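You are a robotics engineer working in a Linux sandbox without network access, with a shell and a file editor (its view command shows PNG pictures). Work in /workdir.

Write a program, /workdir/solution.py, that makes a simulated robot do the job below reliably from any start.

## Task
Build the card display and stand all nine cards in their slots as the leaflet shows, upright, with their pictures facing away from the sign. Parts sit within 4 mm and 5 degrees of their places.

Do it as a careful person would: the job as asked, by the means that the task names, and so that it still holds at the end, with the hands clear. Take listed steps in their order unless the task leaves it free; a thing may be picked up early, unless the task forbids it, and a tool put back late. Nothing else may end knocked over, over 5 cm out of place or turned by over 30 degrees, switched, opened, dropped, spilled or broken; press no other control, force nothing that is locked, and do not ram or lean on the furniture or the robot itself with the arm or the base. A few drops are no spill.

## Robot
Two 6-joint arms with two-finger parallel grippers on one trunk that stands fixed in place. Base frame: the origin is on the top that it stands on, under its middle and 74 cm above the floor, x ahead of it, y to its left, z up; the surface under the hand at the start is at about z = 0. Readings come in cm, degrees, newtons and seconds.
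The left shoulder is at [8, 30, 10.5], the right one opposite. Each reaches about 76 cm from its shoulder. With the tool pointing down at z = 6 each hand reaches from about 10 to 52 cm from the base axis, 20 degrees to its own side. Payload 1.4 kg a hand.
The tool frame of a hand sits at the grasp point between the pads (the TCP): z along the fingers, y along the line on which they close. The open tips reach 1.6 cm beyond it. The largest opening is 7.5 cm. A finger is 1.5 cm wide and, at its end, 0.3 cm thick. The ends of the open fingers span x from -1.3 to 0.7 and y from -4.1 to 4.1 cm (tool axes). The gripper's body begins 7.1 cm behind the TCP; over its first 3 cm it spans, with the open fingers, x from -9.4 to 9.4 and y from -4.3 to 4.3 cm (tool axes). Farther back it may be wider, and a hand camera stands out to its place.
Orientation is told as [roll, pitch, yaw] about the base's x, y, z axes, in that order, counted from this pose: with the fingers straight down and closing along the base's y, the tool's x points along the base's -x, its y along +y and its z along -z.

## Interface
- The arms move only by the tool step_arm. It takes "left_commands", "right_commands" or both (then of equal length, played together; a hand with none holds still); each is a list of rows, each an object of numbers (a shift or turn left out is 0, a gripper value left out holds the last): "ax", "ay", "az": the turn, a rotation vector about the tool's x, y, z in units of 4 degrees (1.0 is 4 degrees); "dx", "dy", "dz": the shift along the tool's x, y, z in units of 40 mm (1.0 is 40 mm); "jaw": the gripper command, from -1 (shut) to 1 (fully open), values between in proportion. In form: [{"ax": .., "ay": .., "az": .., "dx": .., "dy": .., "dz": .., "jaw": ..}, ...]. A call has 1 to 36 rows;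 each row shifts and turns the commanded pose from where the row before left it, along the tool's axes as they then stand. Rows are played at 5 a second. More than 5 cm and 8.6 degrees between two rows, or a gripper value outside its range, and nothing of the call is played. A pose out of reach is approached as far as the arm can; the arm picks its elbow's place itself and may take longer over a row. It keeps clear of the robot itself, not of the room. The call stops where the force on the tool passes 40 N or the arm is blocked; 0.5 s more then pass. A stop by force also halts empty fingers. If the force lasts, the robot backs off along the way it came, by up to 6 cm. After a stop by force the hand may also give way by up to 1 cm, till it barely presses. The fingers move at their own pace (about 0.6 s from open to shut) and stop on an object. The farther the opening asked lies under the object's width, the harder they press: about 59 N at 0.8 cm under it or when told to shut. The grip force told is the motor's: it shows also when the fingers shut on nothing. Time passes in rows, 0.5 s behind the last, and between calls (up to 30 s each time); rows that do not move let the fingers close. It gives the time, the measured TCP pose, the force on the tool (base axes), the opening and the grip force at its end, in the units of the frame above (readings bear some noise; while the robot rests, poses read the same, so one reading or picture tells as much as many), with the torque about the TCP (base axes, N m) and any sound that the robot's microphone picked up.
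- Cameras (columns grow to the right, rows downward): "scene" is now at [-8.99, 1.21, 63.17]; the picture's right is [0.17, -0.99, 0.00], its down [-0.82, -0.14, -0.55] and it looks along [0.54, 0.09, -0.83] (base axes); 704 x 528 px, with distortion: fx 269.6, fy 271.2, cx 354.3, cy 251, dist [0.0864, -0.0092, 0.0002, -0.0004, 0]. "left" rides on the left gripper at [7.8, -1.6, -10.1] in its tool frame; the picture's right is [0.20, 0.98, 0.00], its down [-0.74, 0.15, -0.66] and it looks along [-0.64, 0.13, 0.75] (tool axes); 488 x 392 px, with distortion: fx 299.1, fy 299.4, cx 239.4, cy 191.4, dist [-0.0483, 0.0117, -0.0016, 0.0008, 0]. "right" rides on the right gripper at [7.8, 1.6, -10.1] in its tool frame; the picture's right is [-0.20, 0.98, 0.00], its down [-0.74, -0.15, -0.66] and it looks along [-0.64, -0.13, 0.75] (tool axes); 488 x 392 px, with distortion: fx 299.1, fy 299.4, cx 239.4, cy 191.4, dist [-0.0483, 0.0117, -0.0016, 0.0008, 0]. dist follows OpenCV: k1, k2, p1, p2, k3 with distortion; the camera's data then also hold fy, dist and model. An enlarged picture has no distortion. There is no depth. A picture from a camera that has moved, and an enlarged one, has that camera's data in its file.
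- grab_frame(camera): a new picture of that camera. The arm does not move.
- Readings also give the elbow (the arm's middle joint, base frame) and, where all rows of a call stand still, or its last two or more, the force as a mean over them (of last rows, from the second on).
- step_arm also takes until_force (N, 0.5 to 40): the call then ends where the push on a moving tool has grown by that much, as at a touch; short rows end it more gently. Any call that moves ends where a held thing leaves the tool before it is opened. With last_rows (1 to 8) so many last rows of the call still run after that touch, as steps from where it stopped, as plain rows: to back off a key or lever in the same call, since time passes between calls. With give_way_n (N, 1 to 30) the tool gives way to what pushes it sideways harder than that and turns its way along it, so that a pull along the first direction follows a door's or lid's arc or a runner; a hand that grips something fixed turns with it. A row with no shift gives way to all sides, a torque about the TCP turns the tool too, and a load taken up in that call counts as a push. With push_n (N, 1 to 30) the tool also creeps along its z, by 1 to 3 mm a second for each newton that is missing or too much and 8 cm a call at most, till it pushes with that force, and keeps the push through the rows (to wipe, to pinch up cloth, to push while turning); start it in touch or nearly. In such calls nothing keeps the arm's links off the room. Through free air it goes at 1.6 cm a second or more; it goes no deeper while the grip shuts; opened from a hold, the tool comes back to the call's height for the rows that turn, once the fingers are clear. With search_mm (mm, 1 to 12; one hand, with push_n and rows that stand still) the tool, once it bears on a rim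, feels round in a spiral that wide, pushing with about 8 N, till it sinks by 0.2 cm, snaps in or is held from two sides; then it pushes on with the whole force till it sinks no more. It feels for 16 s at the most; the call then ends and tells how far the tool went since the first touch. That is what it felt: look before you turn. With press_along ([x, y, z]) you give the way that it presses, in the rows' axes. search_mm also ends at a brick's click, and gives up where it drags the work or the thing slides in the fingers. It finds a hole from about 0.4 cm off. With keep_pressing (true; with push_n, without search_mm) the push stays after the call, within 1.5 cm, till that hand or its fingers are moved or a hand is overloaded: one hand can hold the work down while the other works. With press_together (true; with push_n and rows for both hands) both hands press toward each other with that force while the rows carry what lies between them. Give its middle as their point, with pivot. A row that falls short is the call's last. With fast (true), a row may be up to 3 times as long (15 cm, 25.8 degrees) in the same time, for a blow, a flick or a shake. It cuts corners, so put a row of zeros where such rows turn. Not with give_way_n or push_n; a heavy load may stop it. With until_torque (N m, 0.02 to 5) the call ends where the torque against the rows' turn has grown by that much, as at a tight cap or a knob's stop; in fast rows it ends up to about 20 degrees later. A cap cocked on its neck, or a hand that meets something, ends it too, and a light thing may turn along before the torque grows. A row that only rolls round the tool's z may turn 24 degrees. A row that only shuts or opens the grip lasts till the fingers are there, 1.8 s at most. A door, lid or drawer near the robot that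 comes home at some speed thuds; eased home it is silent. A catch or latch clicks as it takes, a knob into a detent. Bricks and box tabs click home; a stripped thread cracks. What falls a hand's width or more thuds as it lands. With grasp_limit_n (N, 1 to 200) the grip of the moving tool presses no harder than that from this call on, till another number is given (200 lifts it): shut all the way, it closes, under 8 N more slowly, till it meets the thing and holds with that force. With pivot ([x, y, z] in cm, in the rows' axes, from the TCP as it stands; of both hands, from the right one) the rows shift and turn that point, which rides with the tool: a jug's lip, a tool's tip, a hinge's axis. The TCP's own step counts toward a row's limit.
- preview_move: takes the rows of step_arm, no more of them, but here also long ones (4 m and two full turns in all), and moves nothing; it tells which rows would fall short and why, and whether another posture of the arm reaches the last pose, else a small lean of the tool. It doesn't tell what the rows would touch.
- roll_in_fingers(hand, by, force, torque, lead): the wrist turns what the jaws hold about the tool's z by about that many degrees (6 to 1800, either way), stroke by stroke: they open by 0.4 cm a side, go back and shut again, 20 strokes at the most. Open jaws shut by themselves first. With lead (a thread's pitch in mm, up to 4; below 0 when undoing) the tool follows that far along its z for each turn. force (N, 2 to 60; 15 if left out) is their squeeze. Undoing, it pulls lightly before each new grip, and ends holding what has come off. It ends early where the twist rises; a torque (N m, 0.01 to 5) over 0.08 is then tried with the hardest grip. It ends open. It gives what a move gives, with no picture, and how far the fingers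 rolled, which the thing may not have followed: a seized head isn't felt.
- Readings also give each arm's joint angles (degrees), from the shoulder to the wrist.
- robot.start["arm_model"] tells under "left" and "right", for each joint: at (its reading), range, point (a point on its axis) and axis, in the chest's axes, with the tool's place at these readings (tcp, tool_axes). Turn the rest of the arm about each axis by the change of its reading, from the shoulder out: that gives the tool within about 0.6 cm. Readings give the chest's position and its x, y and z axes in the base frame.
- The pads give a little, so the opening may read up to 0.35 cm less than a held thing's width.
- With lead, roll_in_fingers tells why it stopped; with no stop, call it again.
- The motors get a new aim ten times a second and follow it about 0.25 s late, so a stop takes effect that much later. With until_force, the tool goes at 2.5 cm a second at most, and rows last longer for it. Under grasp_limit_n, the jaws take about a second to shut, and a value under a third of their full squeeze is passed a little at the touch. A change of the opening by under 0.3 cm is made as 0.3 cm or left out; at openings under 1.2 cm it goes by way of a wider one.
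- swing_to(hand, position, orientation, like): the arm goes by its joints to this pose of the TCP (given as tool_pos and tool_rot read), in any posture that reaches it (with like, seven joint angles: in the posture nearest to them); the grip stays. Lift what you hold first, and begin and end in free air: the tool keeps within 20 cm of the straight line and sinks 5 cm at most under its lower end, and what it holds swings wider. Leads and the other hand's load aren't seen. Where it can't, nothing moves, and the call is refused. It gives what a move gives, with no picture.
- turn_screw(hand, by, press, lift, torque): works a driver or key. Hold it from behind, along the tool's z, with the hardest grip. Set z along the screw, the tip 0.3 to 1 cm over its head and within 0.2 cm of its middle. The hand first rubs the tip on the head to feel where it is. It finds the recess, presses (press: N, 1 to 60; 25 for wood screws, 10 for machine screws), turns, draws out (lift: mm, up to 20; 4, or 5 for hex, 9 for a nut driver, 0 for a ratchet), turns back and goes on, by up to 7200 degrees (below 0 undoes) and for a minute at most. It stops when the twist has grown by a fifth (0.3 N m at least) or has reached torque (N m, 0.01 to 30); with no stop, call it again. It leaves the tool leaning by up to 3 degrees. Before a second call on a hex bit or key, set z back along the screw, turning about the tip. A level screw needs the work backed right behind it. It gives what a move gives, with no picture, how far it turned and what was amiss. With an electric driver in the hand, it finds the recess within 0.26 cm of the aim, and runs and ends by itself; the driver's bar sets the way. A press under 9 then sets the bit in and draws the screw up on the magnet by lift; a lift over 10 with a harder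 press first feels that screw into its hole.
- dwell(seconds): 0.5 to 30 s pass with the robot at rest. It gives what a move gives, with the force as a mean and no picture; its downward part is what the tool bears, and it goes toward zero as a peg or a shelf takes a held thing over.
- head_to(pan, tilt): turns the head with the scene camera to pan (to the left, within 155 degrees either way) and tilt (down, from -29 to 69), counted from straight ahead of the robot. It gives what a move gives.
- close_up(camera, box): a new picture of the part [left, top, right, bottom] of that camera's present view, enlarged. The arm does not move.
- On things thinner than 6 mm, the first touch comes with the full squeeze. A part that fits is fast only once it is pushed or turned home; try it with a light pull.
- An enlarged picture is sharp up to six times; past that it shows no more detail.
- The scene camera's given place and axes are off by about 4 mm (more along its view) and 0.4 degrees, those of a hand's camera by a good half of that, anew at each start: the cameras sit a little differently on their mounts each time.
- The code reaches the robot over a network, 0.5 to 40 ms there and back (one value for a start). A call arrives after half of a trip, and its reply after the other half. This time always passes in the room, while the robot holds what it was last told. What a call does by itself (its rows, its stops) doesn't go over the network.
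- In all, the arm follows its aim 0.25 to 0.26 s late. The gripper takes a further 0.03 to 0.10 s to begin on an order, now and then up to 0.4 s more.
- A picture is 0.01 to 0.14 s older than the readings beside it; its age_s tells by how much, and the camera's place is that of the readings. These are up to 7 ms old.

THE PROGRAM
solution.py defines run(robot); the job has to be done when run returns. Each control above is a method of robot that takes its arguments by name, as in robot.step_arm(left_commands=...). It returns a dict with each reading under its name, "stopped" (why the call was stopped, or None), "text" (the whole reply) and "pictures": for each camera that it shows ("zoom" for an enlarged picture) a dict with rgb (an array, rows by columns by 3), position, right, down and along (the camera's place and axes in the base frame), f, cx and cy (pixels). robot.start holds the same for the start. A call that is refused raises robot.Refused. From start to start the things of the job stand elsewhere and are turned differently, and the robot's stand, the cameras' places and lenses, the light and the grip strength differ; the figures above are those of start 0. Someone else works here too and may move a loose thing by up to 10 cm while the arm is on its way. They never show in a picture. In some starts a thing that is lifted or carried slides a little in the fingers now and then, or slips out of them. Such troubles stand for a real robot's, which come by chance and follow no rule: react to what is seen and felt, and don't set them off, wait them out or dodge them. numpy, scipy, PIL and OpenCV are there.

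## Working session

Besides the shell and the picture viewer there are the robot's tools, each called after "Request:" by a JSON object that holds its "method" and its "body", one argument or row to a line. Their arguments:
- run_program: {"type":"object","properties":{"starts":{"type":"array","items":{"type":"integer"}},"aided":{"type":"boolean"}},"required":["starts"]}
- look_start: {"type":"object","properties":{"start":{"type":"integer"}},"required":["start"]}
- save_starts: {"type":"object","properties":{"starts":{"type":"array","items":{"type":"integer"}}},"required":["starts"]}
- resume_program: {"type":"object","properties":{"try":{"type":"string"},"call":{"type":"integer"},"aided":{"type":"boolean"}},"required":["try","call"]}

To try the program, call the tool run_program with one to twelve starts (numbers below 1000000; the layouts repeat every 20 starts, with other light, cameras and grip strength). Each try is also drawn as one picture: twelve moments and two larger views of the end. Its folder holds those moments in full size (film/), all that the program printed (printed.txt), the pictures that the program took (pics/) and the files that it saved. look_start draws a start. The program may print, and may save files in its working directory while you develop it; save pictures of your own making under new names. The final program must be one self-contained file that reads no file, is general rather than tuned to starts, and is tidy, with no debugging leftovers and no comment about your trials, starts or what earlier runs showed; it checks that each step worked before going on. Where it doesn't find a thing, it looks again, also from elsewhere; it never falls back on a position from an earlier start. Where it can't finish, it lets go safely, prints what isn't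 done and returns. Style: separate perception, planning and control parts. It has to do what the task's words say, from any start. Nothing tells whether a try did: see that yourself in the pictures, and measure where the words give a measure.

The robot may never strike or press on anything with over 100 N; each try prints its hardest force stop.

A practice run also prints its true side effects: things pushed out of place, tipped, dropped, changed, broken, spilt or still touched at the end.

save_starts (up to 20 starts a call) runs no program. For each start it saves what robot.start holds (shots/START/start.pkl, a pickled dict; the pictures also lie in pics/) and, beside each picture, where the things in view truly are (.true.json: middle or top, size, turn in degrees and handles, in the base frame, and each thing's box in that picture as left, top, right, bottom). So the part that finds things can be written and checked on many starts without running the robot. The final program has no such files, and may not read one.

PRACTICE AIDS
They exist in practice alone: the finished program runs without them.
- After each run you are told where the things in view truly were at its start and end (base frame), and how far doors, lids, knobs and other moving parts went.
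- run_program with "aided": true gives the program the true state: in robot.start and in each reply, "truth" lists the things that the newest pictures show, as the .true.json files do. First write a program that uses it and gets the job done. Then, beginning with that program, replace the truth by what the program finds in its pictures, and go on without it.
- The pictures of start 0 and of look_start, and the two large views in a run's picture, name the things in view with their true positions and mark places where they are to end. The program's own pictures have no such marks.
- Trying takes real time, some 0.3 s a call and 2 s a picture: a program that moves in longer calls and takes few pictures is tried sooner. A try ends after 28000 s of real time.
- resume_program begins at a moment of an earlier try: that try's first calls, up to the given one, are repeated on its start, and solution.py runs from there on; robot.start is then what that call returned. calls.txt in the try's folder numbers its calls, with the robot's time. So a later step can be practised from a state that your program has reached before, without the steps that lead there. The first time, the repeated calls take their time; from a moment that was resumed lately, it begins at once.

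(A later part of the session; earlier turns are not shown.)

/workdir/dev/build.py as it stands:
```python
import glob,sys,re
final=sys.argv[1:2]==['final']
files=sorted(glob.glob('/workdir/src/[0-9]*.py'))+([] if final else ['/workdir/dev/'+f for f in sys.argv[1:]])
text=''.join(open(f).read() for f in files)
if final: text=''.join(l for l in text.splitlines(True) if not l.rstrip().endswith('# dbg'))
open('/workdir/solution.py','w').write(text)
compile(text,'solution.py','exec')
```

```bash
cd /workdir; cp solution.py solution_065_final.py; cp -r src src_065; grep -l "^found" runs/0[4-6]*_start*/log.txt | grep -v "runs/0\(5[5-9]\|60\)" | tr '\n' ' '; echo; for r in 04 05 06; do ls -d runs/${r}*_start* | cut -d_ -f1 | uniq -c | tr '\n' ' '; done; cd dev; python3 build.py x_common.py x_a.py; df -h /workdir | tail -1
```

```text
runs/041_start31/log.txt runs/041_start35/log.txt runs/047_start47/log.txt runs/048_start63/log.txt runs/050_start65/log.txt runs/050_start66/log.txt runs/050_start79/log.txt runs/051_start107/log.txt runs/052_start110/log.txt runs/062_start127/log.txt runs/064_start148/log.txt 
      1 runs/040       8 runs/041       1 runs/042       1 runs/043       1 runs/044       8 runs/045       8 runs/046       8 runs/047      12 runs/048       6 runs/049      12 runs/050      12 runs/051       1 runs/052       1 runs/053       1 runs/054       1 runs/055       1 runs/056       1 runs/057       1 runs/058       1 runs/059       8 runs/060      12 runs/061      12 runs/062       1 runs/063      12 runs/064      12 runs/065 /dev/vda        252G   22G   60G  27% /
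```

Request:
{"method": "run_program", "body": {
  "starts": [182]
}}

```text
start 182: the program ran to its end; ended at 2058 s after 1066 calls; force stops 0; side effects: none; picture: runs/066_start182/film.png
truly, at the start (base frame, cm): display base middle [42.0, -10.4, 2.5], turned 139.0 degrees; stepped side middle [22.6, 22.3, 6.2], turned 135.0 degrees; sign post middle [10.3, 9.4, 10.5], turned 135.0 degrees; stepped side middle [19.7, 25.1, 6.2], turned 135.0 degrees; sign post middle [10.5, 15.6, 10.5], turned 135.0 degrees; display sign middle [61.3, -21.2, 2.8], turned -140.0 degrees; card shelf middle [73.7, -35.9, 1.3], turned -140.0 degrees; red tree card middle [24.7, 15.1, 5.0], turned 135.0 degrees; blue star card middle [29.1, 7.0, 5.0], turned 135.0 degrees; yellow bauble card middle [17.1, 7.5, 5.0], turned 135.0 degrees; card shelf middle [69.4, -30.8, 1.3], turned -140.0 degrees; green heart card middle [36.7, 14.6, 5.0], turned 135.0 degrees; pink snowman card middle [28.6, 18.9, 5.0], turned 135.0 degrees; purple wreath card middle [32.9, 10.8, 5.0], turned 135.0 degrees; card shelf middle [65.2, -25.8, 1.3], turned -140.0 degrees; orange gift card middle [25.2, 3.2, 5.0], turned 135.0 degrees
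truly, at the end (base frame, cm): display base middle [40.4, -15.6, 2.5], turned 53.0 degrees; stepped side middle [34.6, -26.2, 6.3], turned 53.0 degrees; sign post middle [39.4, -4.3, 12.2], turned 36.0 degrees; stepped side middle [49.0, -7.1, 6.3], turned 53.0 degrees; sign post middle [29.2, -17.9, 12.2], turned 86.0 degrees; display sign middle [34.3, -11.1, 21.9], turned 53.0 degrees; card shelf middle [38.3, -13.9, 10.8], turned -127.0 degrees; red tree card middle [41.1, -25.1, 8.7], turned 53.0 degrees; blue star card middle [45.5, -19.3, 8.7], turned 53.0 degrees; yellow bauble card middle [49.7, -13.5, 8.7], turned 54.0 degrees; card shelf middle [41.8, -16.6, 7.8], turned -127.0 degrees; green heart card middle [37.6, -22.4, 11.7], turned 53.0 degrees; pink snowman card middle [41.9, -16.5, 11.7], turned 54.0 degrees; purple wreath card middle [46.2, -10.7, 11.7], turned 54.0 degrees; card shelf middle [45.4, -19.3, 4.8], turned -127.0 degrees; orange gift card middle [34.0, -19.8, 14.7], turned 53.0 degrees
undone 0 []
```

```bash
cd /workdir; grep -E "TROUBLE|!!|^found|reseat|plan sign" runs/066_start182/log.txt | cut -c1-200; for r in 041_start31 041_start35 047_start47 048_start63 050_start65 050_start66 050_start79 051_start107 052_start110 062_start127 064_start148; do echo $r $(grep -E "^found" runs/$r/log.txt | cut -c1-130 | head -2); done; echo; grep -E "^DROP|^found|not to be found" runs/060_start*/log.txt | cut -c10-170
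```

```text
plan sign -4.00 [('right', array([3. , 0. , 3.7]), array([-0.74, -0.  , -0.67])), ('left', array([-3. ,  0. ,  2.2]), array([-0.5 ,  0.  ,  0.87])), ('right', array([3. , 0. , 2.2]), array([ 0.5 ,  0.
041_start31 found post [10.77 9.45 0.5 ] was [10.78 9.44 0.5 ] found purple card [ 46.65 -10.47 7.35] was [ 46.66 -10.45 7.35]
041_start35 found sign [ 56.81 -19.52 -0.07] was [ 61.39 -24.27 0.31]
047_start47 found sign [ 62.04 -25.36 0.19] [0. 0.01 1. ] 0.0 was [ 61.61 -24.88 5.92] 0.963963963963964
048_start63 found shelf [ 71.55 -34.36 0.27] [-0. -0.02 1. ] 0.0 was [ 72.48 -34.08 6.2 ] 0.929756078359892
050_start65 found shelf [ 63.89 -26.93 0.34] [0. 0.01 1. ] 0.0 was [ 64.21 -26.94 2.65] 0.8284261626105348
050_start66 found shelf [ 66.42 -28.46 0.35] [0. 0.01 1. ] 0.0 was [ 66.58 -28.17 2.93] 0.9095344230638328
050_start79 found shelf [ 70.69 -31.93 0.31] [-0. -0.02 1. ] 0.0 was [ 71.38 -31.91 4.48] 0.9940476190476191
051_start107 found shelf [ 65.99 -28.56 0.34] [0. 0.01 1. ] 0.0 was [ 68.7 -31.92 0.32] 0.8545019867665627
052_start110 found side [19.84 25.3 0.5 ] [ 0.01 -0. 1. ] 1.35 was [19.61 25.09 5.94] 0.8780543438944162
062_start127 found shelf [ 63.31 -28.2 0.31] [0. 0.01 1. ] 0.0 was [ 68.68 -31.7 0.29] 0.9612844134855988
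064_start148 found shelf [ 66.27 -30.97 0.32] [ 0. -0. 1.] 0.0 was [ 66.83 -30.94 3.96] 0.9188595900303638

start112/log.txt:DROP shelf 0.63 [ 58.03 -20.93  17.21] [ 0.24 -0.    0.97]
start112/log.txt:found shelf [ 56.49 -18.69  -0.23] [ 0.02 -0.08  1.  ] 0.0 was [ 58.28 -20.84  16.8 ] 0.0
start112/log.txt:DROP shelf 0.56 [ 56.73 -19.97  14.24] [-0. -0.  1.]
start112/log.txt:found shelf [ 55.71 -18.59   0.38] [ 0.   -0.1   0.99] 0.0 was [ 56.82 -20.    13.53] 0.0
start112/log.txt:DROP shelf 0.10 [ 72.57 -31.39   5.82] [-0.  0.  1.]
start112/log.txt:found shelf [ 72.38 -31.63   0.24] [ 0.   -0.01  1.  ] 0.0 was [ 72.87 -31.44   5.54] 0.9479156427038541
start112/log.txt:DROP sign 0.52 [54.95 -9.61 20.8 ] [-0.11 -0.76  0.64]
start112/log.txt:found sign [ 60.4  -15.28   0.96] [-0.    1.   -0.01] 0.0 was [54.32 -7.89 19.54] 0.9058749882074503
start113/log.txt:DROP shelf 0.16 [ 64.64 -25.71   9.86] [ 0.01 -0.    1.  ]
start113/log.txt:found shelf [ 64.46 -25.99   0.33] [-0.  0.  1.] 0.0 was [ 64.73 -25.72   9.25] 0.9650358401593708
start113/log.txt:DROP shelf 0.14 [ 67.02 -27.79  10.34] [-0.    0.01  1.  ]
start113/log.txt:found shelf [ 66.82 -27.95   0.3 ] [-0.   -0.01  1.  ] 0.0 was [ 67.23 -27.78   9.78] 0.8713070325908207
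start113/log.txt:DROP shelf 0.51 [ 58.34 -20.04  17.22] [-0.01  0.    1.  ]
start113/log.txt:found shelf [ 57.95 -19.06  -0.13] [ 0.02 -0.09  1.  ] 0.0 was [ 58.51 -19.92  17.05] 0.0
start113/log.txt:DROP sign 0.77 [53.72  0.02 26.11] [-0.08 -0.89  0.46]
start113/log.txt:found sign [52.13  0.87  0.92] [0. 1. 0.] 0.0 was [53.74  2.03 25.94] 0.8695713757264494
start114/log.txt:DROP shelf 0.77 [ 50.9  -20.49  11.58] [ 0. -0.  1.]
start114/log.txt:found shelf [ 54.49 -22.13   1.38] [ 0.01  0.09 -1.  ] 0.0 was [ 51.09 -20.44  11.05] 0.0
start114/log.txt:found shelf [ 53.92 -48.09   1.63] [-0.    0.99  0.12] 0.0 was [ 51.09 -20.44  11.05] 0.0
start114/log.txt:found shelf [32.59 24.32  2.24] [ 0.01 -1.    0.05] 0.0 was [ 51.09 -20.44  11.05] 0.0
start114/log.txt:found shelf [ 54.22 -22.41   1.39] [-0.02 -0.04 -1.  ] 0.0 was [ 51.09 -20.44  11.05] 0.0
start115/log.txt:DROP shelf 0.52 [ 57.21 -22.18  15.79] [0.12 0.   0.99]
start115/log.txt:found shelf [ 55.82 -20.9   -0.12] [ 0.   -0.03  1.  ] 0.0 was [ 57.33 -22.15  15.19] 0.8923679853186888
start116/log.txt:DROP shelf 0.06 [ 64.13 -27.09   9.33] [ 0.01 -0.01  1.  ]
start116/log.txt:found shelf [ 63.78 -27.18   0.34] [ 0.   -0.02  1.  ] 0.0 was [ 64.12 -27.12   8.58] 0.9288667427375913
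start116/log.txt:DROP shelf 0.10 [ 66.67 -28.65   8.96] [-0.    0.01  1.  ]
start116/log.txt:found shelf [ 66.55 -28.72   0.36] [0.   0.01 1.  ] 0.0 was [ 66.94 -28.69   8.8 ] 0.9747899159663865
start116/log.txt:DROP shelf 0.52 [ 58.27 -19.46  14.83] [ 0. -0.  1.]
start116/log.txt:found shelf [ 55.79 -16.88   1.48] [ 0.    0.01 -1.  ] 0.0 was [ 58.12 -19.44  14.28] 0.8358921986227194
start116/log.txt:DROP sign 0.09 [ 58.64 -21.11  12.2 ] [-0.03 -0.16  0.99]
start116/log.txt:found sign [ 61.88 -25.18   1.51] [ 0.    1.   -0.01] 0.0 was [ 58.61 -20.64  10.71] 0.8932101594937312
start117/log.txt:DROP shelf 0.49 [ 56.72 -22.49  10.32] [0.   0.01 1.  ]
start117/log.txt:found shelf [ 52.35 -19.36   1.44] [ 0.    0.01 -1.  ] 0.0 was [ 56.86 -22.51   9.62] 1.0
start117/log.txt:DROP shelf 0.12 [ 66.97 -30.08   5.65] [-0.01 -0.1   1.  ]
start117/log.txt:found shelf [ 66.82 -30.26   0.31] [ 0.   -0.01  1.  ] 0.0 was [ 66.87 -30.28   4.68] 0.9837837837837838
start117/log.txt:DROP shelf 0.31 [ 63.75 -25.43  14.55] [0.   0.01 1.  ]
start117/log.txt:found shelf [ 64.27 -28.4    0.31] [ 0. -0.  1.] 0.0 was [ 63.87 -25.38  14.07] 0.8807219348020023
start117/log.txt:DROP sign 0.51 [57.1  -5.78 17.83] [-0.2  -0.5   0.84]
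start117/log.txt:found sign [65.31 -1.4   0.96] [-0.    1.   -0.01] 0.0 was [56.67 -4.46 16.11] 0.7164652037620545
start118/log.txt:DROP shelf 0.66 [ 54.42 -22.    12.16] [0. 0. 1.]
start118/log.txt:found shelf [ 54.2  -21.96  -0.13] [-0.   -0.02  1.  ] 0.0 was [ 54.51 -21.93  11.47] 0.9304240935693973
start118/log.txt:found shelf [ 68.59 -31.38   0.34] [-0.   -0.01  1.  ] 0.0 was [ 68.96 -31.38   3.92] 0.9298745786220255
start118/log.txt:DROP shelf 0.38 [ 60.35 -24.38  13.22] [-0.01 -0.    1.  ]
start118/log.txt:found shelf [ 64.88 -26.22   2.12] [ 0.02  0.08 -1.  ] 0.0 was [ 60.4  -24.27  12.45] 0.0
start118/log.txt:found shelf [ 61.78 -26.9    2.9 ] [ 0.04  0.07 -1.  ] 0.0 was [ 60.4  -24.27  12.45] 0.0
start118/log.txt:found shelf [ 43.89 -18.33   8.24] [-0.04 -0.07 -1.  ] 0.0 was [ 60.4  -24.27  12.45] 0.0
start119/log.txt:DROP shelf 0.67 [ 58.33 -22.57  16.48] [ 0.3  -0.04  0.95]
start119/log.txt:found shelf [ 55.44 -19.16   1.6 ] [-0.02  0.12 -0.99] 0.0 was [ 58.62 -22.45  16.07] 0.0
start119/log.txt:DROP shelf 0.44 [ 67.5  -18.93  15.86] [ 0.32 -0.09  0.94]
start119/log.txt:found shelf [ 68.79 -19.68   0.79] [ 0.04 -0.02  1.  ] 0.0 was [ 67.67 -18.83  15.59] 0.9085093645844609
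start119/log.txt:DROP shelf 0.46 [ 59.32 -21.89  15.92] [-0. -0.  1.]
start119/log.txt:found shelf [ 56.55 -16.89   1.42] [ 0. -0. -1.] 0.0 was [ 59.5  -21.84  15.46] 0.7389952156278822
start119/log.txt:DROP sign 0.50 [55.14 -3.02 38.41] [-0.58 -0.34  0.74]
start119/log.txt:    raise Trouble(f"the {thing.name} is not to be found")
start119/log.txt:<run_path>.Trouble: the sign is not to be found
```

```bash
cd /workdir; grep -A32 "^plan sign" runs/066_start182/log.txt | cut -c1-260 | head -60; echo; grep -h "^plan sign" runs/06[124]_start*/log.txt | awk '{n=gsub(/\(.right.|\(.left./,"&"); print $3, n}' | sort -n | tr '\n' ';'
```

```text
plan sign -4.00 [('right', array([3. , 0. , 3.7]), array([-0.74, -0.  , -0.67])), ('left', array([-3. ,  0. ,  2.2]), array([-0.5 ,  0.  ,  0.87])), ('right', array([3. , 0. , 2.2]), array([ 0.5 ,  0.  , -0.87]))]
> take t=73
    way 2.8 5
  [466] look right z1.0 base 153/0.88 sign 82/0.70
    doubt 0.29
  approach right sign way 20 moved [-0.    0.01  0.  ] match 0.6951561428424788
  closed 2.15 of 2.2
  [472] look right z1.0 base 25/0.84 sign 78/0.97
  in hand sign 0.9710120642796541 [-0.15  0.   -0.02] [-0.26 -0.08  0.17]
checkpoint take473 473
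> hand_over t=74
  [475] look right z1.0 sign 95/0.95
  in hand sign 0.9543274139103136 [ 0.05 -0.01  0.01] [ 0.05  1.96 -0.05]
  [478] look left z1.0 sign 86/0.93
    doubt 0.81
  approach left sign way 20 moved [-0.11  0.03 -0.23] match 0.9251542289589729
  closed 2.16 of 2.2
  [484] look left z1.0 sign 48/0.89
  in hand sign 0.8883898017931813 [-0.1  -0.01  0.16] [0.56 0.34 0.26]
checkpoint hand_over487 487
> hand_over t=75
  [490] look left z1.0 base 16/0.94 sign 47/0.82
  in hand sign 0.8165830176765635 [ 0.19  0.   -0.06] [ 0.02  0.53 -0.14]
  [492] look right z1.0 base 215/0.95 white tray 41/0.75 sign 77/0.75
    doubt 1.34
  [493] look right z1.5 base 47/1.00 white tray 18/0.61 sign 100/0.69
    doubt 1.27
  [494] look left z1.0 base 16/1.00 sign 49/0.89
  approach right sign way 20 moved [-0.17 -0.04  0.13] match 0.8895494537728447
  closed 2.17 of 2.2
  [500] look right z1.0 base 35/0.82 sign 43/0.78
  in hand sign 0.7815375799356505 [0.04 0.01 0.12] [ 0.34 -0.05  0.29]
checkpoint hand_over503 503

-4.05 3;-4.04 3;-4.04 3;-4.04 3;-4.04 3;-4.04 3;-4.04 3;-4.04 3;-4.04 3;-4.04 3;-4.03 3;-4.03 3;-4.03 3;-4.03 3;-4.03 3;-4.03 3;-4.03 3;-4.03 3;-4.03 3;-4.02 3;-4.02 3;-4.02 3;-4.02 3;-4.01 3;-4.01 3;-4.01 3;-4.01 3;-4.01 3;-4.01 3;-4.01 3;-4.01 3;-4.00 3;-3.99 3;-3.99 3;-3.98 3;-3.98 3;-3.98 3;
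```

```bash
cd /workdir; sed -n 1,561p src/50_planning.py | grep -v "# dbg" | sed -n 175,470p
```

```text
            postures.append(posture)
        return postures

    def shortened(self, way):
        for _ in range(3):
            index = 1
            while index < len(way) - 1:
                before, corner, after = way[index - 1:index + 2]
                if self.free(before, after):
                    del way[index]
                    continue
                pulled = corner + self.random.uniform(0.2, 0.6, 6) * ((before + after) / 2 - corner)
                if self.free(before, pulled) and self.free(pulled, after):
                    way[index] = pulled
                index += 1
        return way


FINGER_ROOM = 2.0          # how much wider than a part the fingers open
PAD_POINTS = np.array([(x, 0, z) for x in (-0.5, 0.4) for z in (1.3, 0.7, 0.0, -0.7)])
MOUTH_GAP = 0.45           # how far over its mouth a part is aimed before it goes in
TILTS = np.array([0, -7, 7, -14, 14]) * DEG       # a part that lies loose rolls into line with the pads


def finger_opening(width):
    return min(width + FINGER_ROOM, OPEN)


def box_distances(points, poses, halves):
    """How far each point is from the nearest of these boxes."""
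    local = np.einsum("kij,...j->...ki", inverse(poses)[:, :3, :3], points) + inverse(poses)[:, :3, 3]
    return np.linalg.norm(np.maximum(np.abs(local) - halves, 0), axis=-1).min(-1)


class Grips:
    """Ways for one arm to hold a part: tool poses in the part's frame, widths, and how good each is."""

    def __init__(self, poses, widths, merits):
        self.poses, self.widths, self.merits = poses, widths, merits

    @classmethod
    def of(cls, arm, shape, poses, widths, least_overlap):
        """Those whose pads lie well on the part while the gripper's body keeps off it."""
        body = arm.links[-1]
        gaps = (box_distances(transform(poses, body[:, :3]), shape.boxes, shape.halves) - body[:, 3]).min(1)
        overlap = (box_distances(transform(poses, PAD_POINTS), shape.boxes, shape.halves) < 0.02).mean(1)
        twist = shape.weight * np.linalg.norm(np.cross(poses[:, :3, 3] - shape.middle, poses[:, :3, 1]), axis=1) / 100
        return cls(poses, widths, -0.6 * (1 - overlap) - (twist / 0.14) ** 2)[(gaps > 0.7) & (overlap > least_overlap)]

    def __len__(self):
        return len(self.poses)

    def __add__(self, other):
        return Grips(np.r_[self.poses, other.poses], np.r_[self.widths, other.widths], np.r_[self.merits, other.merits])

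    def __getitem__(self, index):
        return Grips(self.poses[index], self.widths[index], self.merits[index])


class Station:
    """Each grip's worth where a part is taken or left, with the tool's pose and its way off with open fingers."""

    def __init__(self, room, shape, where, depth, grips):
        arm, count = room.arm, len(grips)
        tilts = TILTS if depth == 0 else TILTS[:1]
        rolled = pose(shape.middle, np.outer(tilts, shape.long_axis)) @ pose(-shape.middle)
        turns = (rolled[:, None] @ shape.turns).reshape(-1, 4, 4)
        tools = (where @ turns[:, None] @ grips.poses).reshape(-1, 4, 4)
        widths, rise = np.tile(grips.widths, len(turns)), (depth + MOUTH_GAP) * Z
        slack = np.minimum(*(arm.slack(arm.solve(each)) for each in (tools, shifted(tools, rise))))
        ranks = np.argsort(np.argsort(-np.minimum(slack, 30).reshape(-1, count), 0), 0).ravel()
        gaps, exits = np.full(len(tools), -9.0), np.zeros((len(tools), 3))
        for width in np.unique(widths):
            chosen = np.flatnonzero((slack > LEAST_SLACK) & (ranks < 12) & (widths == width))
            gaps[chosen], exits[chosen] = self.clearances(room, tools[chosen], width, rise)
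        merits = np.where(gaps > LEAST_GAP, -0.4 / np.maximum(gaps, 0.1) - 3.0 / np.clip(slack, 1, 15), -np.inf)
        merits -= np.repeat((tilts / TILTS.max()) ** 2, len(shape.turns) * count)
        best = merits.reshape(-1, count).argmax(0) * count + np.arange(count)
        self.merits, self.tools, self.exits = merits[best], tools[best], exits[best]

    @staticmethod
    def clearances(room, tools, width, rise):
        arm, opening = room.arm, finger_opening(width)
        gaps, exits = room.gaps(arm.solve(tools), opening), np.zeros((len(tools), 3))
        for share in (0.0, 0.5, 1.0):
            free = gaps > LEAST_GAP
            gaps[free] = np.minimum(gaps[free], room.gaps(arm.solve(shifted(tools[free], share * rise)), width))
        back, best = -tools[:, :3, 2], np.full(len(tools), -9.0)
        for way in (back, unit(back + Z), unit(back * (1, 1, 0.1)), unit(back * (1, 1, 0) + 3 * Z)):
            postures = [arm.solve(shifted(tools, length * way)) for length in (2, 4)]
            open_to_try = np.flatnonzero((gaps > LEAST_GAP) & (best < 0.8) & (arm.slack(postures[1]) > LEAST_SLACK))
            rating = np.minimum(*(room.gaps(each[open_to_try], opening) for each in postures))
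            better = rating > best[open_to_try] + 0.1
            exits[open_to_try[better]], best[open_to_try[better]] = way[open_to_try[better]], rating[better]
        return np.minimum(gaps, best + 0.1), exits


def straight_way(room, tool, direction, least, most, opening, load=None):
    """Postures along a straight line: this far at least, and on while there is room."""
    lengths = np.linspace(0, most, 2 + int(most / 0.5))
    postures = room.arm.solve(shifted(tool, np.outer(lengths, direction)))
    slack = room.arm.slack(postures)
    gaps = room.gaps(postures, opening, load)
    fine = (slack > 0.5) & ((lengths <= least + 0.01) | (gaps > np.minimum(np.maximum.accumulate(gaps), 1.0) - 0.05))
    return postures[:max(1, int(np.cumprod(fine).sum()))]


class GripperSpace:
    """How far each point near a gripper is from it, so that two grips on one part are quickly compared."""
    LOW, HIGH, CELL = np.array([-18.0, -10, -30]), np.array([16.0, 10, 8]), 0.5

    def __init__(self, arm, opening):
        wrist = balls((-4.4, 0, -20), (-4.4, 0, -24), 2, 6.0)
        self.balls = np.vstack([arm.links[-1], finger_balls(opening), wrist])
        axes = [np.arange(low, high, self.CELL, dtype=np.float32) for low, high in zip(self.LOW, self.HIGH)]
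        self.field = np.full([len(axis) for axis in axes], 9, np.float32)
        for *centre, radius in self.balls.astype(np.float32):
            x, y, z = np.ix_(*((axis - at) ** 2 for axis, at in zip(axes, centre)))
            np.minimum(self.field, np.sqrt(x + y + z) - radius, out=self.field)

    def gaps(self, poses, other, other_poses):
        """The gap between the grippers for each pair of tool poses."""
        result = np.zeros((len(poses), len(other_poses)))
        points = transform(other_poses, other.balls[:, :3]).astype(np.float32)
        for row, to_tool in zip(result, inverse(poses).astype(np.float32)):
            cells = np.rint((points @ to_tool[:3, :3].T + (to_tool[:3, 3] - self.LOW)) / self.CELL).astype(int)
            cells = np.clip(cells, 0, np.array(self.field.shape) - 1)
            row[:] = (self.field[cells[..., 0], cells[..., 1], cells[..., 2]] - other.balls[:, 3]).min(1)
        return result


MEETING_LOW, MEETING_HIGH = np.array([18.0, -22, 16]), np.array([48.0, 22, 46])
HANDOVER_COST, FAILURE_COST, MOST_GRIPS = 1.3, 1.6, 130


class Leg:
    """One arm's share in moving a part: its grip, and the part's pose when it takes over from the other arm."""

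    def __init__(self, arm, grip, width):
        self.arm, self.grip, self.width, self.meeting = arm, grip, width, None

    @classmethod
    def of(cls, arm):
        """The leg on which an arm now is."""
        return cls(arm, inverse(arm.held().local), arm.held().width)

    def grips(self):
        return Grips(self.grip[None], np.array([self.width]), np.zeros(1))


class TransferPlanner:
    """Chooses the grips, and the handovers between them, that get a part from where it is to where it belongs."""

    def __init__(self, world, random):
        self.world, self.random = world, random
        self.arms = list(world.arms.values())
        self.spaces, self.grips = {}, {}
        self.failures = []      # where something went wrong: the part, the leg, and how far the leg is to blame

    def space(self, arm, width):
        if (arm, width) not in self.spaces:
            self.spaces[arm, width] = GripperSpace(arm, finger_opening(width))
        return self.spaces[arm, width]

    def all_grips(self, arm, shape, rescue=False):
        if (arm, shape, rescue) not in self.grips:
            chosen, overlap = shape.rescues == rescue, 0.2 if rescue else 0.3
            self.grips[arm, shape, rescue] = Grips.of(arm, shape, shape.grips[chosen], shape.widths[chosen], overlap)
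        return self.grips[arm, shape, rescue]

    def rated(self, arm, part, where, depth, grips):
        room = Room(self.world, arm, [part], other_arm=False)
        merits = Station(room, part.shape, where, depth, grips).merits if len(grips) else 0.0
        for failed, leg, blame in self.failures:
            if failed is part and leg.arm is arm:
                shifts, turns = size_of(inverse(leg.grip) @ grips.poses)
                merits = merits - blame * FAILURE_COST * np.exp(-(shifts / 2.5) ** 2 - (turns / (20 * DEG)) ** 2)
        return Grips(grips.poses, grips.widths, grips.merits + merits)

    def best_leg(self, part, wheres, depth, choice=lambda grips: grips):
        """The best grip of either arm on a part that stays in its place, and has room at each of these poses."""
        options = []
        for arm in self.arms:
            grips = choice(self.all_grips(arm, part.shape))
            for where in wheres:
                grips = self.rated(arm, part, where, depth, grips[np.isfinite(grips.merits)])
            options += [(merit, Leg(arm, *grip)) for merit, *grip in zip(grips.merits, grips.poses, grips.widths)]
        merit, leg = max(options, key=lambda option: option[0], default=(-np.inf, None))
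        return leg if np.isfinite(merit) else None

    def some(self, grips):
        """The better grips, with chance in the choice so that they differ."""
        order = np.argsort(-grips.merits - self.random.uniform(0, 1, len(grips)))[:MOST_GRIPS]
        return grips[order[np.isfinite(grips.merits[order])]]

    def plan(self, part, where, depth):
        """The legs of the best way found, with its merit."""
        shape, options, starts, ends = part.shape, [], {}, {}
        for arm in self.arms:
            grips = self.all_grips(arm, shape)
            ends[arm] = self.rated(arm, part, where, depth, grips)
            if part.parent not in self.world.tools():
                starts[arm] = self.rated(arm, part, part.pose(), part.depth, grips)
                direct = Grips(grips.poses, grips.widths, starts[arm].merits + ends[arm].merits - grips.merits)
                if part.pose()[2, 2] < 0.7 and shape.rescues.any():
                    rescues = self.all_grips(arm, shape, rescue=True)
                    starts[arm] += self.rated(arm, part, part.pose(), part.depth, rescues)
            elif part.parent is arm.tool:
                starts[arm] = Leg.of(arm).grips()
                direct = self.rated(arm, part, where, depth, starts[arm])
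            else:
                continue
            best = direct.merits.argmax()
            options.append((direct.merits[best], [Leg(arm, direct.poses[best], direct.widths[best])]))
        merit, legs = max(options, key=lambda option: option[0])
        stages = {arm: [self.some(grips)] for arm, grips in starts.items() if np.isfinite(grips.merits).any()}
        for count in (1, 2, 3):
            for first, before in stages.items():
                arms = [self.arms[(self.arms.index(first) + k) % 2] for k in range(count + 1)]
                if count > 1:
                    before.append(self.some(self.between(arms[-2], shape, before[-1], arms[-3])))
                bound = before[0].merits.max() + ends[arms[-1]].merits.max(initial=-np.inf) - count * HANDOVER_COST
                if bound > merit:
                    found = self.chain(part, arms, before + [self.some(ends[arms[-1]])], merit)
                    merit, legs = found or (merit, legs)
        return merit, legs if np.isfinite(merit) else None

    def between(self, arm, shape, before, giver):
        """Grips that may serve on the way, rated by the room that they leave to the giver's."""
        grips = self.all_grips(arm, shape)
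        grips = grips[self.random.permutation(len(grips))[:3 * MOST_GRIPS]]
        fits = self.pairings(giver, before[:20], arm, grips)
        return Grips(grips.poses, grips.widths, np.where(np.isfinite(fits).any(0), grips.merits, -np.inf))

    def pairings(self, giver, given, taker, taken):
        """The merit of each handover from one of these grips to one of those."""
        gaps = np.zeros((len(given), len(taken)))
        for width, other_width in itertools.product(np.unique(given.widths), np.unique(taken.widths)):
            rows, columns = np.flatnonzero(given.widths == width), np.flatnonzero(taken.widths == other_width)
            gaps[np.ix_(rows, columns)] = self.space(giver, width).gaps(
                given.poses[rows], self.space(taker, other_width), taken.poses[columns])
        return np.where(gaps > 0.8, -0.5 / np.clip(gaps, 0.8, 3.0) - HANDOVER_COST, -np.inf)

    def chain(self, part, arms, stages, floor):
        """The best run of grips, one from each stage, for whose handovers the arms can meet."""
        if not all(map(len, stages)):
            return None
        tables = [self.pairings(arms[k], stages[k], arms[k + 1], stages[k + 1]) for k in range(len(arms) - 1)]
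        for _ in range(12):
            totals, choices = stages[0].merits, []
            for table, stage in zip(tables, stages[1:]):
                choices.append((totals[:, None] + table).argmax(0))
                totals = (totals[:, None] + table).max(0) + stage.merits
            if totals.max() <= floor:
                return None
            picks = [totals.argmax()]
            for choice in choices[::-1]:
                picks.insert(0, choice[picks[0]])
            legs = [Leg(arm, stage.poses[k], stage.widths[k]) for arm, stage, k in zip(arms, stages, picks)]
            for k, (giver, taker) in enumerate(zip(legs, legs[1:])):
                taker.meeting = self.meeting(part, giver, taker)
                if taker.meeting is None:
                    alike = [np.abs(stage.poses[:, :3, :3] - leg.grip[:3, :3]).max((1, 2)) < 0.3
                             for stage, leg in ((stages[k], giver), (stages[k + 1], taker))]
                    tables[k][np.ix_(*alike)] = -np.inf
                    break
            else:
                return totals.max(), legs
        return None

    def meeting(self, part, giver, taker, tries=25000):
        """A pose of the part in the air at which both arms reach their grips with room to spare."""
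        poses = pose(self.random.uniform(MEETING_LOW, MEETING_HIGH, (tries, 3)),
                     Rotation.random(tries, self.random).as_rotvec()) @ pose(-part.shape.middle)
        merits = np.zeros(tries)
        for back, leg in itertools.product((0, 5), (giver, taker)):
            slack = leg.arm.slack(leg.arm.solve(poses @ leg.grip @ pose(-back * Z)))
            poses, merits = poses[slack > 5], (merits - 1 / np.clip(slack, 1, 20))[slack > 5]
        merits -= 0.003 * poses[:, 2, 3]
        for where in poses[np.argsort(-merits)[:60]]:
            if all(self.has_room(part, where, *legs) for legs in ((giver, taker), (taker, giver))):
                return where
        return None

    def has_room(self, part, where, leg, other_leg):
        arm, other = leg.arm, other_leg.arm
        room, opening = Room(self.world, arm, [part], other_arm=False), finger_opening(leg.width)
        postures = arm.solve(where @ leg.grip @ pose(np.outer((0, -5), Z)))
        if room.gaps(postures, opening, transform(inverse(leg.grip), part.shape.skin)).min() < 2.5:
            return False
        (centres, radii), (others, other_radii) = (arm.balls(postures, opening),
                                                   other.balls(other.solve(where @ other_leg.grip), opening))
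        links = sum(map(len, arm.links[:3]))
        gaps = np.linalg.norm(centres[:, :links, None] - others, axis=-1) - radii[:links, None] - other_radii
        return gaps.min() > 2.5 and box_distances(transform(inverse(where), centres[0, :links]), part.shape.boxes,
                                                  part.shape.halves).min() > 6.5
```

```bash
cd /workdir; sed -n 1,380p src/40_perception.py | grep -v "# dbg"
```

```text
# ======================================================================================
# Perception
# ======================================================================================

def spread(tilt, yaw, across, up):
    """Standard deviations of a pose: degrees about x and y, and z; cm along x and y, and z."""
    return np.array([tilt * DEG, tilt * DEG, yaw * DEG, across, across, up])


class Frame:
    """A pose relative to a parent, with six unknowns in the filter."""

    def __init__(self, world, name, parent, local, shape=None):
        self.name, self.parent, self.local, self.shape = name, parent, local, shape
        self.known = True
        self.depth = 0.0        # how deep a part stands in what holds it
        self.width = 0.0        # how thick it is where it was last gripped
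        self.homes = []         # where it was taken or has to go: each a parent, a pose on that, and a depth
        self.unknowns = slice(6 * len(world.frames), 6 * len(world.frames) + 6)
        world.frames.append(self)

    def pose(self):
        return self.parent.pose() @ self.local if self.parent else self.local

    def twists(self):
        """The world twist that each unknown gives to this frame."""
        return adjoint(self.pose())

    def nudge(self, change):
        self.local = self.local @ pose(change[3:], change[:3])

    def lineage(self):
        return [self] + (self.parent.lineage() if self.parent else [])


class Joints(Frame):
    """Six errors of an arm's joint readings. Several of these add up in one arm."""

    def __init__(self, world, name, parent, arm):
        super().__init__(world, name, parent, np.zeros(6))
        self.arm = arm

    def pose(self):
        return self.arm.true_tool(self.arm.joints)

    def twists(self):
        _, points, axes = self.arm.chain.links(self.arm.joints)
        return adjoint(self.arm.stand()) @ np.vstack([axes.T, np.cross(points, axes).T]) * DEG

    def nudge(self, change):
        self.local = self.local + change


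class ArmModel:
    """Where an arm truly is, given its readings.

    These err by an angle in each joint and by a shift, such that they are about right at the start.
    The mount's position holds that shift, and its turn how far the arm leans on its foot.
    """

    def __init__(self, world, start, hand):
        self.world, self.hand, self.chain = world, hand, Chain(start, hand)
        self.read, self.opening = read_pose(start[hand + "_tool_pos"], start[hand + "_tool_rot"]), OPEN
        self.given_camera = inverse(self.read) @ camera_pose(start["pictures"][hand])
        self.lens, self.balance = Lens(start["pictures"][hand]), np.ones(3)
        self.links = link_balls(np.sign(self.given_camera[1, 3]))
        self.mount = world.add(hand + " mount", None, pose(self.chain.foot), spread(0.6, 0.01, 3.0, 2.0))
        self.zeros = Joints(world, hand + " zeros", self.mount, self)
        self.tool = Joints(world, hand + " play", self.zeros, self)
        world.doubt(self.zeros, np.array([0.3, 0.5, 0.5, 3.5, 2.0, 3.0]))
        world.narrow(adjoint(inverse(self.read))[3:] @ world.twists(self.tool) / 0.2)
        world.doubt(self.tool, JOINT_PLAY)
        self.camera = world.add(hand + " camera", self.tool, self.given_camera, spread(0.2, 0.2, 0.17, 0.3))

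    def posture(self, read):
        """The true joint angles at which the tool's pose reads so."""
        as_read = self.chain.solve(shifted(read, self.mount.local[:3, 3] - self.chain.foot))
        return as_read + self.zeros.local + self.tool.local

    def reading(self, joints):
        as_read = joints - self.zeros.local - self.tool.local
        return shifted(self.chain.tool(as_read), self.chain.foot - self.mount.local[:3, 3])

    @property
    def joints(self):
        return self.posture(self.read)

    def stand(self):
        result = self.mount.local.copy()
        result[:3, 3] = self.chain.foot - result[:3, :3] @ self.chain.foot
        return result

    def true_tool(self, joints):
        return self.stand() @ self.chain.tool(joints)

    def solve(self, tool):
        return self.chain.solve(inverse(self.stand()) @ tool)

    def slack(self, joints):
        """Degrees left to the nearest limit. The joints have limits, and so have their readings."""
        both = np.stack([joints, self.chain.solve(self.reading(joints))])
        low, high = np.array([TRUE_LOW, self.chain.low]), np.array([TRUE_HIGH, self.chain.high])
        both = np.moveaxis(both, 0, -2)
        left = np.minimum(both - low, high - both)
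        bends = both[..., 2] * DEG - self.chain.forearm_rise
        left[..., 2] = np.minimum(left[..., 2], 65 * (np.cos(LEAST_BENDS) - np.cos(bends)))
        return left.min((-2, -1))

    def held(self):
        return next((frame for frame in self.world.frames if frame.shape and frame.parent is self.tool), None)

    def load(self):
        """Points on what the arm carries, in its tool's frame."""
        part = self.held()
        return transform(part.local, part.shape.skin) if part else None

    def moved_to(self, read):
        """The part of the error that changes with posture is forgotten as the arm moves on."""
        way = np.abs(self.posture(read) - self.joints).max()
        self.read = read
        if way > 0.15:
            keep = 0.97 * np.exp(-way / 30)
            self.tool.local = self.tool.local * keep
            self.world.fade(self.tool, keep, JOINT_PLAY)

    def balls(self, joints, opening):
        """Balls (x, y, z, radius) in the world that cover the arm; the fingers' come last."""
        frames = self.chain.links(joints)[0]
        parts = self.links + [finger_balls(opening)]
        centres = np.concatenate([transform(self.stand() @ frame, part[:, :3])
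                                  for frame, part in zip(frames + frames[-1:], parts)], -2)
        return centres, np.concatenate(parts)[:, 3]

    def finger_planes(self):
        """The fingers and the plate behind them as convex solids in the tool frame."""
        solids = []
        for side in (-1, 1):
            corners = [(x, side * (self.opening / 2 + out), z) for z, *edges in FINGER_OUTLINE[::5]
                       for x in edges for out in (0, finger_thickness(z))]
            solids.append(np.unique(ConvexHull(corners).equations.round(6), axis=0))
        plate = [(x, y, z) for x in (-9.6, 1.5) for y in (-7, 7) for z in (-10, -6.4)]
        return solids + [np.unique(ConvexHull(plate).equations.round(6), axis=0)]


# The arms turn only over the table in front, keep their elbows about over their feet, and are never quite stretched.
LEAST_BENDS = np.array([12.7, 16.5]) * DEG      # of the elbow, truly and as read; near there slack is a matter of reach
TRUE_LOW, TRUE_HIGH = np.array([-40, -32, 26.5, -89.5, 1, -119]), np.array([105, 118, 175, 89.5, 179, 119])
JOINT_PLAY = np.array([0.06, 0.08, 0.1, 0.12, 0.12, 0.15])
MOST_FRAMES = 32


class World:
    """All frames, and one covariance over their unknowns."""

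    def __init__(self, start):
        self.frames = []
        self.covariance = np.zeros((6 * MOST_FRAMES, 6 * MOST_FRAMES))
        self.arms = {hand: ArmModel(self, start, hand) for hand in ("left", "right")}

    def add(self, name, parent, local, deviations, shape=None):
        frame = Frame(self, name, parent, local, shape)
        self.doubt(frame, deviations)
        return frame

    def things(self):
        return [frame for frame in self.frames if frame.shape and all(member.known for member in frame.lineage())]

    def tools(self):
        return [arm.tool for arm in self.arms.values()]

    def roots(self):
        """The things that stand on the table or are held."""
        return [thing for thing in self.things() if not (thing.parent and thing.parent.shape)]

    def family(self, root):
        return [frame for frame in self.frames
                if frame.shape and (frame.known or frame is root) and root in frame.lineage()]

    def doubt(self, frame, deviations):
        """Forget what was learnt about a frame."""
        self.fade(frame, 0.0, deviations)

    def fade(self, frame, keep, deviations):
        self.covariance[frame.unknowns] *= keep
        self.covariance[:, frame.unknowns] *= keep
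        self.loosen(frame, deviations * np.sqrt(1 - keep * keep))

    def loosen(self, frame, deviations, about=np.eye(4)):
        """Allow for a motion that was not seen, along and about the axes of a pose within the frame."""
        modes = adjoint(about) * deviations
        self.covariance[frame.unknowns, frame.unknowns] += modes @ modes.T

    def narrow(self, rows):
        """Take it as known that these errors are about zero, to within one."""
        cross = self.covariance @ rows.T
        self.covariance -= cross @ np.linalg.solve(np.eye(len(rows)) + rows @ cross, cross.T)

    def attach(self, frame, parent, local, deviations):
        frame.parent, frame.local = parent, local
        self.doubt(frame, deviations)

    def detach(self, frame):
        """From now on a frame no longer moves with its parent."""
        change = np.eye(len(self.covariance))
        change[frame.unknowns] = adjoint(inverse(frame.pose())) @ self.twists(frame)
        frame.parent, frame.local, self.covariance = None, frame.pose(), change @ self.covariance @ change.T

    def relabel(self, frame, turn):
        """Give a symmetric thing's frame another of its equal poses."""
        frame.local, change = frame.local @ turn, adjoint(inverse(turn))
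        self.covariance[frame.unknowns] = change @ self.covariance[frame.unknowns]
        self.covariance[:, frame.unknowns] = self.covariance[:, frame.unknowns] @ change.T

    def twists(self, frame):
        result = np.zeros((6, len(self.covariance)))
        for member in frame.lineage():
            result[:, member.unknowns] = member.twists()
        return result

    def errors(self, frame, reference, where, tolerances):
        """Rows that turn the unknowns into a frame's error relative to another, at a pose and in tolerances."""
        return adjoint(inverse(where)) @ (self.twists(frame) - self.twists(reference)) / tolerances[:, None]

    def doubt_of(self, errors):
        """The standard deviation of these errors in the worst direction."""
        return np.sqrt(np.linalg.eigvalsh(errors @ self.covariance @ errors.T)[-1])

    def shaky(self, thing):
        """Whether it is so open how a thing leans in what holds it that it is best fitted by itself."""
        first = thing.unknowns.start
        return thing not in self.roots() and self.covariance[first, first] > (1.5 * DEG) ** 2

    def snapshot(self):
        return [frame.local for frame in self.frames], self.covariance.copy()

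    def restore(self, snapshot, change=None):
        for frame, local in zip(self.frames, snapshot[0]):
            frame.local = local
            if change is not None:
                frame.nudge(change[frame.unknowns])
        self.covariance = snapshot[1].copy()

    def boxes(self, things):
        """The things' boxes, as world poses and half sizes."""
        return (np.concatenate([thing.pose() @ thing.shape.boxes for thing in things] + [np.zeros((0, 4, 4))]),
                np.concatenate([thing.shape.halves for thing in things] + [np.zeros((0, 3))]))


def camera_pose(picture):
    result = from_axes(*(np.array(picture[key], float) for key in ("right", "down", "along", "position")))
    return pose(result[:3, 3], turn_of(result))


class Lens:
    def __init__(self, picture):
        self.focal = np.array([picture["f"], picture.get("fy", picture["f"])])
        self.centre = np.array([picture["cx"], picture["cy"]])
        self.distortion = np.array(picture.get("dist", np.zeros(5)))
        self.size = np.array(picture["rgb"].shape[1::-1])

    def project(self, points):
        """Pixels of points in the camera's frame; far outside for those behind it."""
        depth = points[..., 2:]
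        flat = np.where(depth > 1, points[..., :2] / np.maximum(depth, 1), 9.0)
        k1, k2, p1, p2, _ = self.distortion
        x, y = flat[..., 0], flat[..., 1]
        r2 = np.minimum(x * x + y * y, 2.0)
        gain = 1 + r2 * (k1 + r2 * k2)
        bent = np.stack([x * gain + 2 * p1 * x * y + p2 * (r2 + 2 * x * x),
                         y * gain + 2 * p2 * x * y + p1 * (r2 + 2 * y * y)], -1)
        return self.centre + self.focal * bent

    def inside(self, pixels, border=3):
        return np.all((pixels > border) & (pixels < self.size - 1 - border), -1)


def chroma(rgb):
    """Colour apart from brightness."""
    rgb = np.asarray(rgb, np.float32) + 8
    total = rgb.sum(-1)
    return np.stack([(rgb[..., 0] - rgb[..., 1]) / total, (rgb[..., 1] - rgb[..., 2]) / total], -1)


def likeness(rgb, paints):
    """From 0 to 1: how much these colours look like the paints with these numbers."""
    wanted = np.array(list(COLOURS.values()), np.float32)[paints]
    reference = chroma(wanted)
    tolerance = 0.035 + 0.22 * np.linalg.norm(reference, axis=-1)
    off = np.linalg.norm(chroma(rgb) - reference, axis=-1) / tolerance
    brighter = np.log((rgb.sum(-1) + 24) / (wanted.sum(-1) + 24))
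    return np.exp(-0.5 * (off ** 2 + (np.maximum(np.abs(brighter + 0.1) - 0.5, 0) / 0.25) ** 2))


SHARPEST, MOST_ZOOM = 0.033, 6.0       # the shapes are not exact enough for fewer cm to a pixel


class Sight(Lens):
    """What a hand camera would show of these points, enlarged as far as they allow."""

    def __init__(self, arm, points=None):
        lens, self.camera, self.box = arm.lens, arm.camera, None
        self.focal, self.centre, self.distortion, self.size = lens.focal, lens.centre, lens.distortion, lens.size
        if points is None:
            return
        seen = transform(inverse(arm.camera.pose()), points)
        pixels = np.clip(lens.project(seen), 0, lens.size - 1)
        zoom = min((lens.size / (np.ptp(pixels, axis=0) * 1.15 + 16)).min(), MOST_ZOOM,
                   seen[:, 2].mean() / lens.focal[0] / SHARPEST)
        if zoom > 1.2:
            half = lens.size / zoom / 2
            middle = np.clip((pixels.min(0) + pixels.max(0)) / 2, half, lens.size - half)
            self.box = [int(edge) for edge in np.r_[middle - half, middle + half]]
            self.focal, self.centre = lens.focal * zoom, (lens.centre - self.box[:2]) * zoom


class View(Lens):
    """One picture of a hand camera."""

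    def __init__(self, world, arm, picture):
        super().__init__(picture)
        self.camera = arm.camera
        self.rgb = cv2.GaussianBlur(picture["rgb"].astype(np.float32), (0, 0), 0.7) * np.float32(arm.balance)
        pixels = np.stack(np.meshgrid(*(np.arange(4, size + 8, 8) for size in self.size), indexing="ij"), -1)
        rays = np.c_[(pixels.reshape(-1, 2) - self.centre) / self.focal, np.ones(pixels.size // 2)]
        self.rays, self.cells = rays, pixels.shape[:2]
        self.blocked = hidden_by_arms(world, self.camera, transform(self.camera.pose(), 40 * rays)).reshape(self.cells)

    def covered_by(self, world, things):
        camera, (poses, halves) = self.camera.pose(), world.boxes(things)
        far = transform(camera, 200 * self.rays)
        return hidden_by_boxes(camera[:3, 3], far, poses, halves + 0.3).any(1).reshape(self.cells)

    def shows(self, pixels, covered=False):
        cells = (np.clip(pixels, 0, self.size - 1) / 8).astype(int)
        return self.inside(pixels) & ~(self.blocked | covered)[cells[..., 0], cells[..., 1]]

    def colours(self, pixels):
        if not pixels.size:
            return np.zeros(pixels.shape[:-1] + (3,), np.float32)
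        pixels = np.clip(pixels, -9, 2000).astype(np.float32)
        return cv2.remap(self.rgb, pixels[..., 0], pixels[..., 1], cv2.INTER_LINEAR, borderMode=cv2.BORDER_REPLICATE)


def hidden_by_boxes(eye, points, poses, halves):
    """For each point and box: does the box lie between the eye and the point?"""
    to_box = inverse(poses)
    origin, way = transform(to_box, eye[None]), (points - eye) @ np.swapaxes(to_box[:, :3, :3], 1, 2)
    way = np.where(np.abs(way) < 1e-9, 1e-9, way)
    a, b = (-halves[:, None] - origin) / way, (halves[:, None] - origin) / way
    near, far = np.minimum(a, b).max(-1), np.maximum(a, b).min(-1)
    return ((near < far) & (near < 1) & (far > 0)).T


def hidden_by_planes(eye, points, planes, margin):
    height, rate = planes[:, :3] @ eye + planes[:, 3] - margin, (points - eye) @ planes[:, :3].T
    crossing = -height / np.where(np.abs(rate) < 1e-9, 1e-9, rate)
    near, far = np.where(rate < 0, crossing, 0).max(1), np.where(rate >= 0, crossing, 1).min(1)
    return near < np.minimum(far, 1)


def hidden_by_balls(eye, points, centres, radii):
    way = points - eye
    length = np.linalg.norm(way, axis=1, keepdims=True)
    along = np.clip(way / length @ (centres - eye).T, 0, length)
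    across = np.sum((centres - eye) ** 2, 1) - 2 * along * (way / length @ (centres - eye).T) + along ** 2
    return (across < radii ** 2).any(1)


def hidden_by_arms(world, camera, points):
    eye, hidden = camera.pose()[:3, 3], np.zeros(len(points), bool)
    for arm in world.arms.values():
        to_tool = inverse(arm.tool.pose())
        for planes in arm.finger_planes()[:3 if camera is arm.camera else 2]:
            hidden |= hidden_by_planes(transform(to_tool, eye[None])[0], transform(to_tool, points), planes, 0.2)
        centres, radii = arm.balls(arm.joints, arm.opening)
        count = sum(map(len, arm.links[:-1] if camera is arm.camera else arm.links))
        hidden |= hidden_by_balls(eye, points, centres[:count], radii[:count] + 0.2)
    return hidden
```

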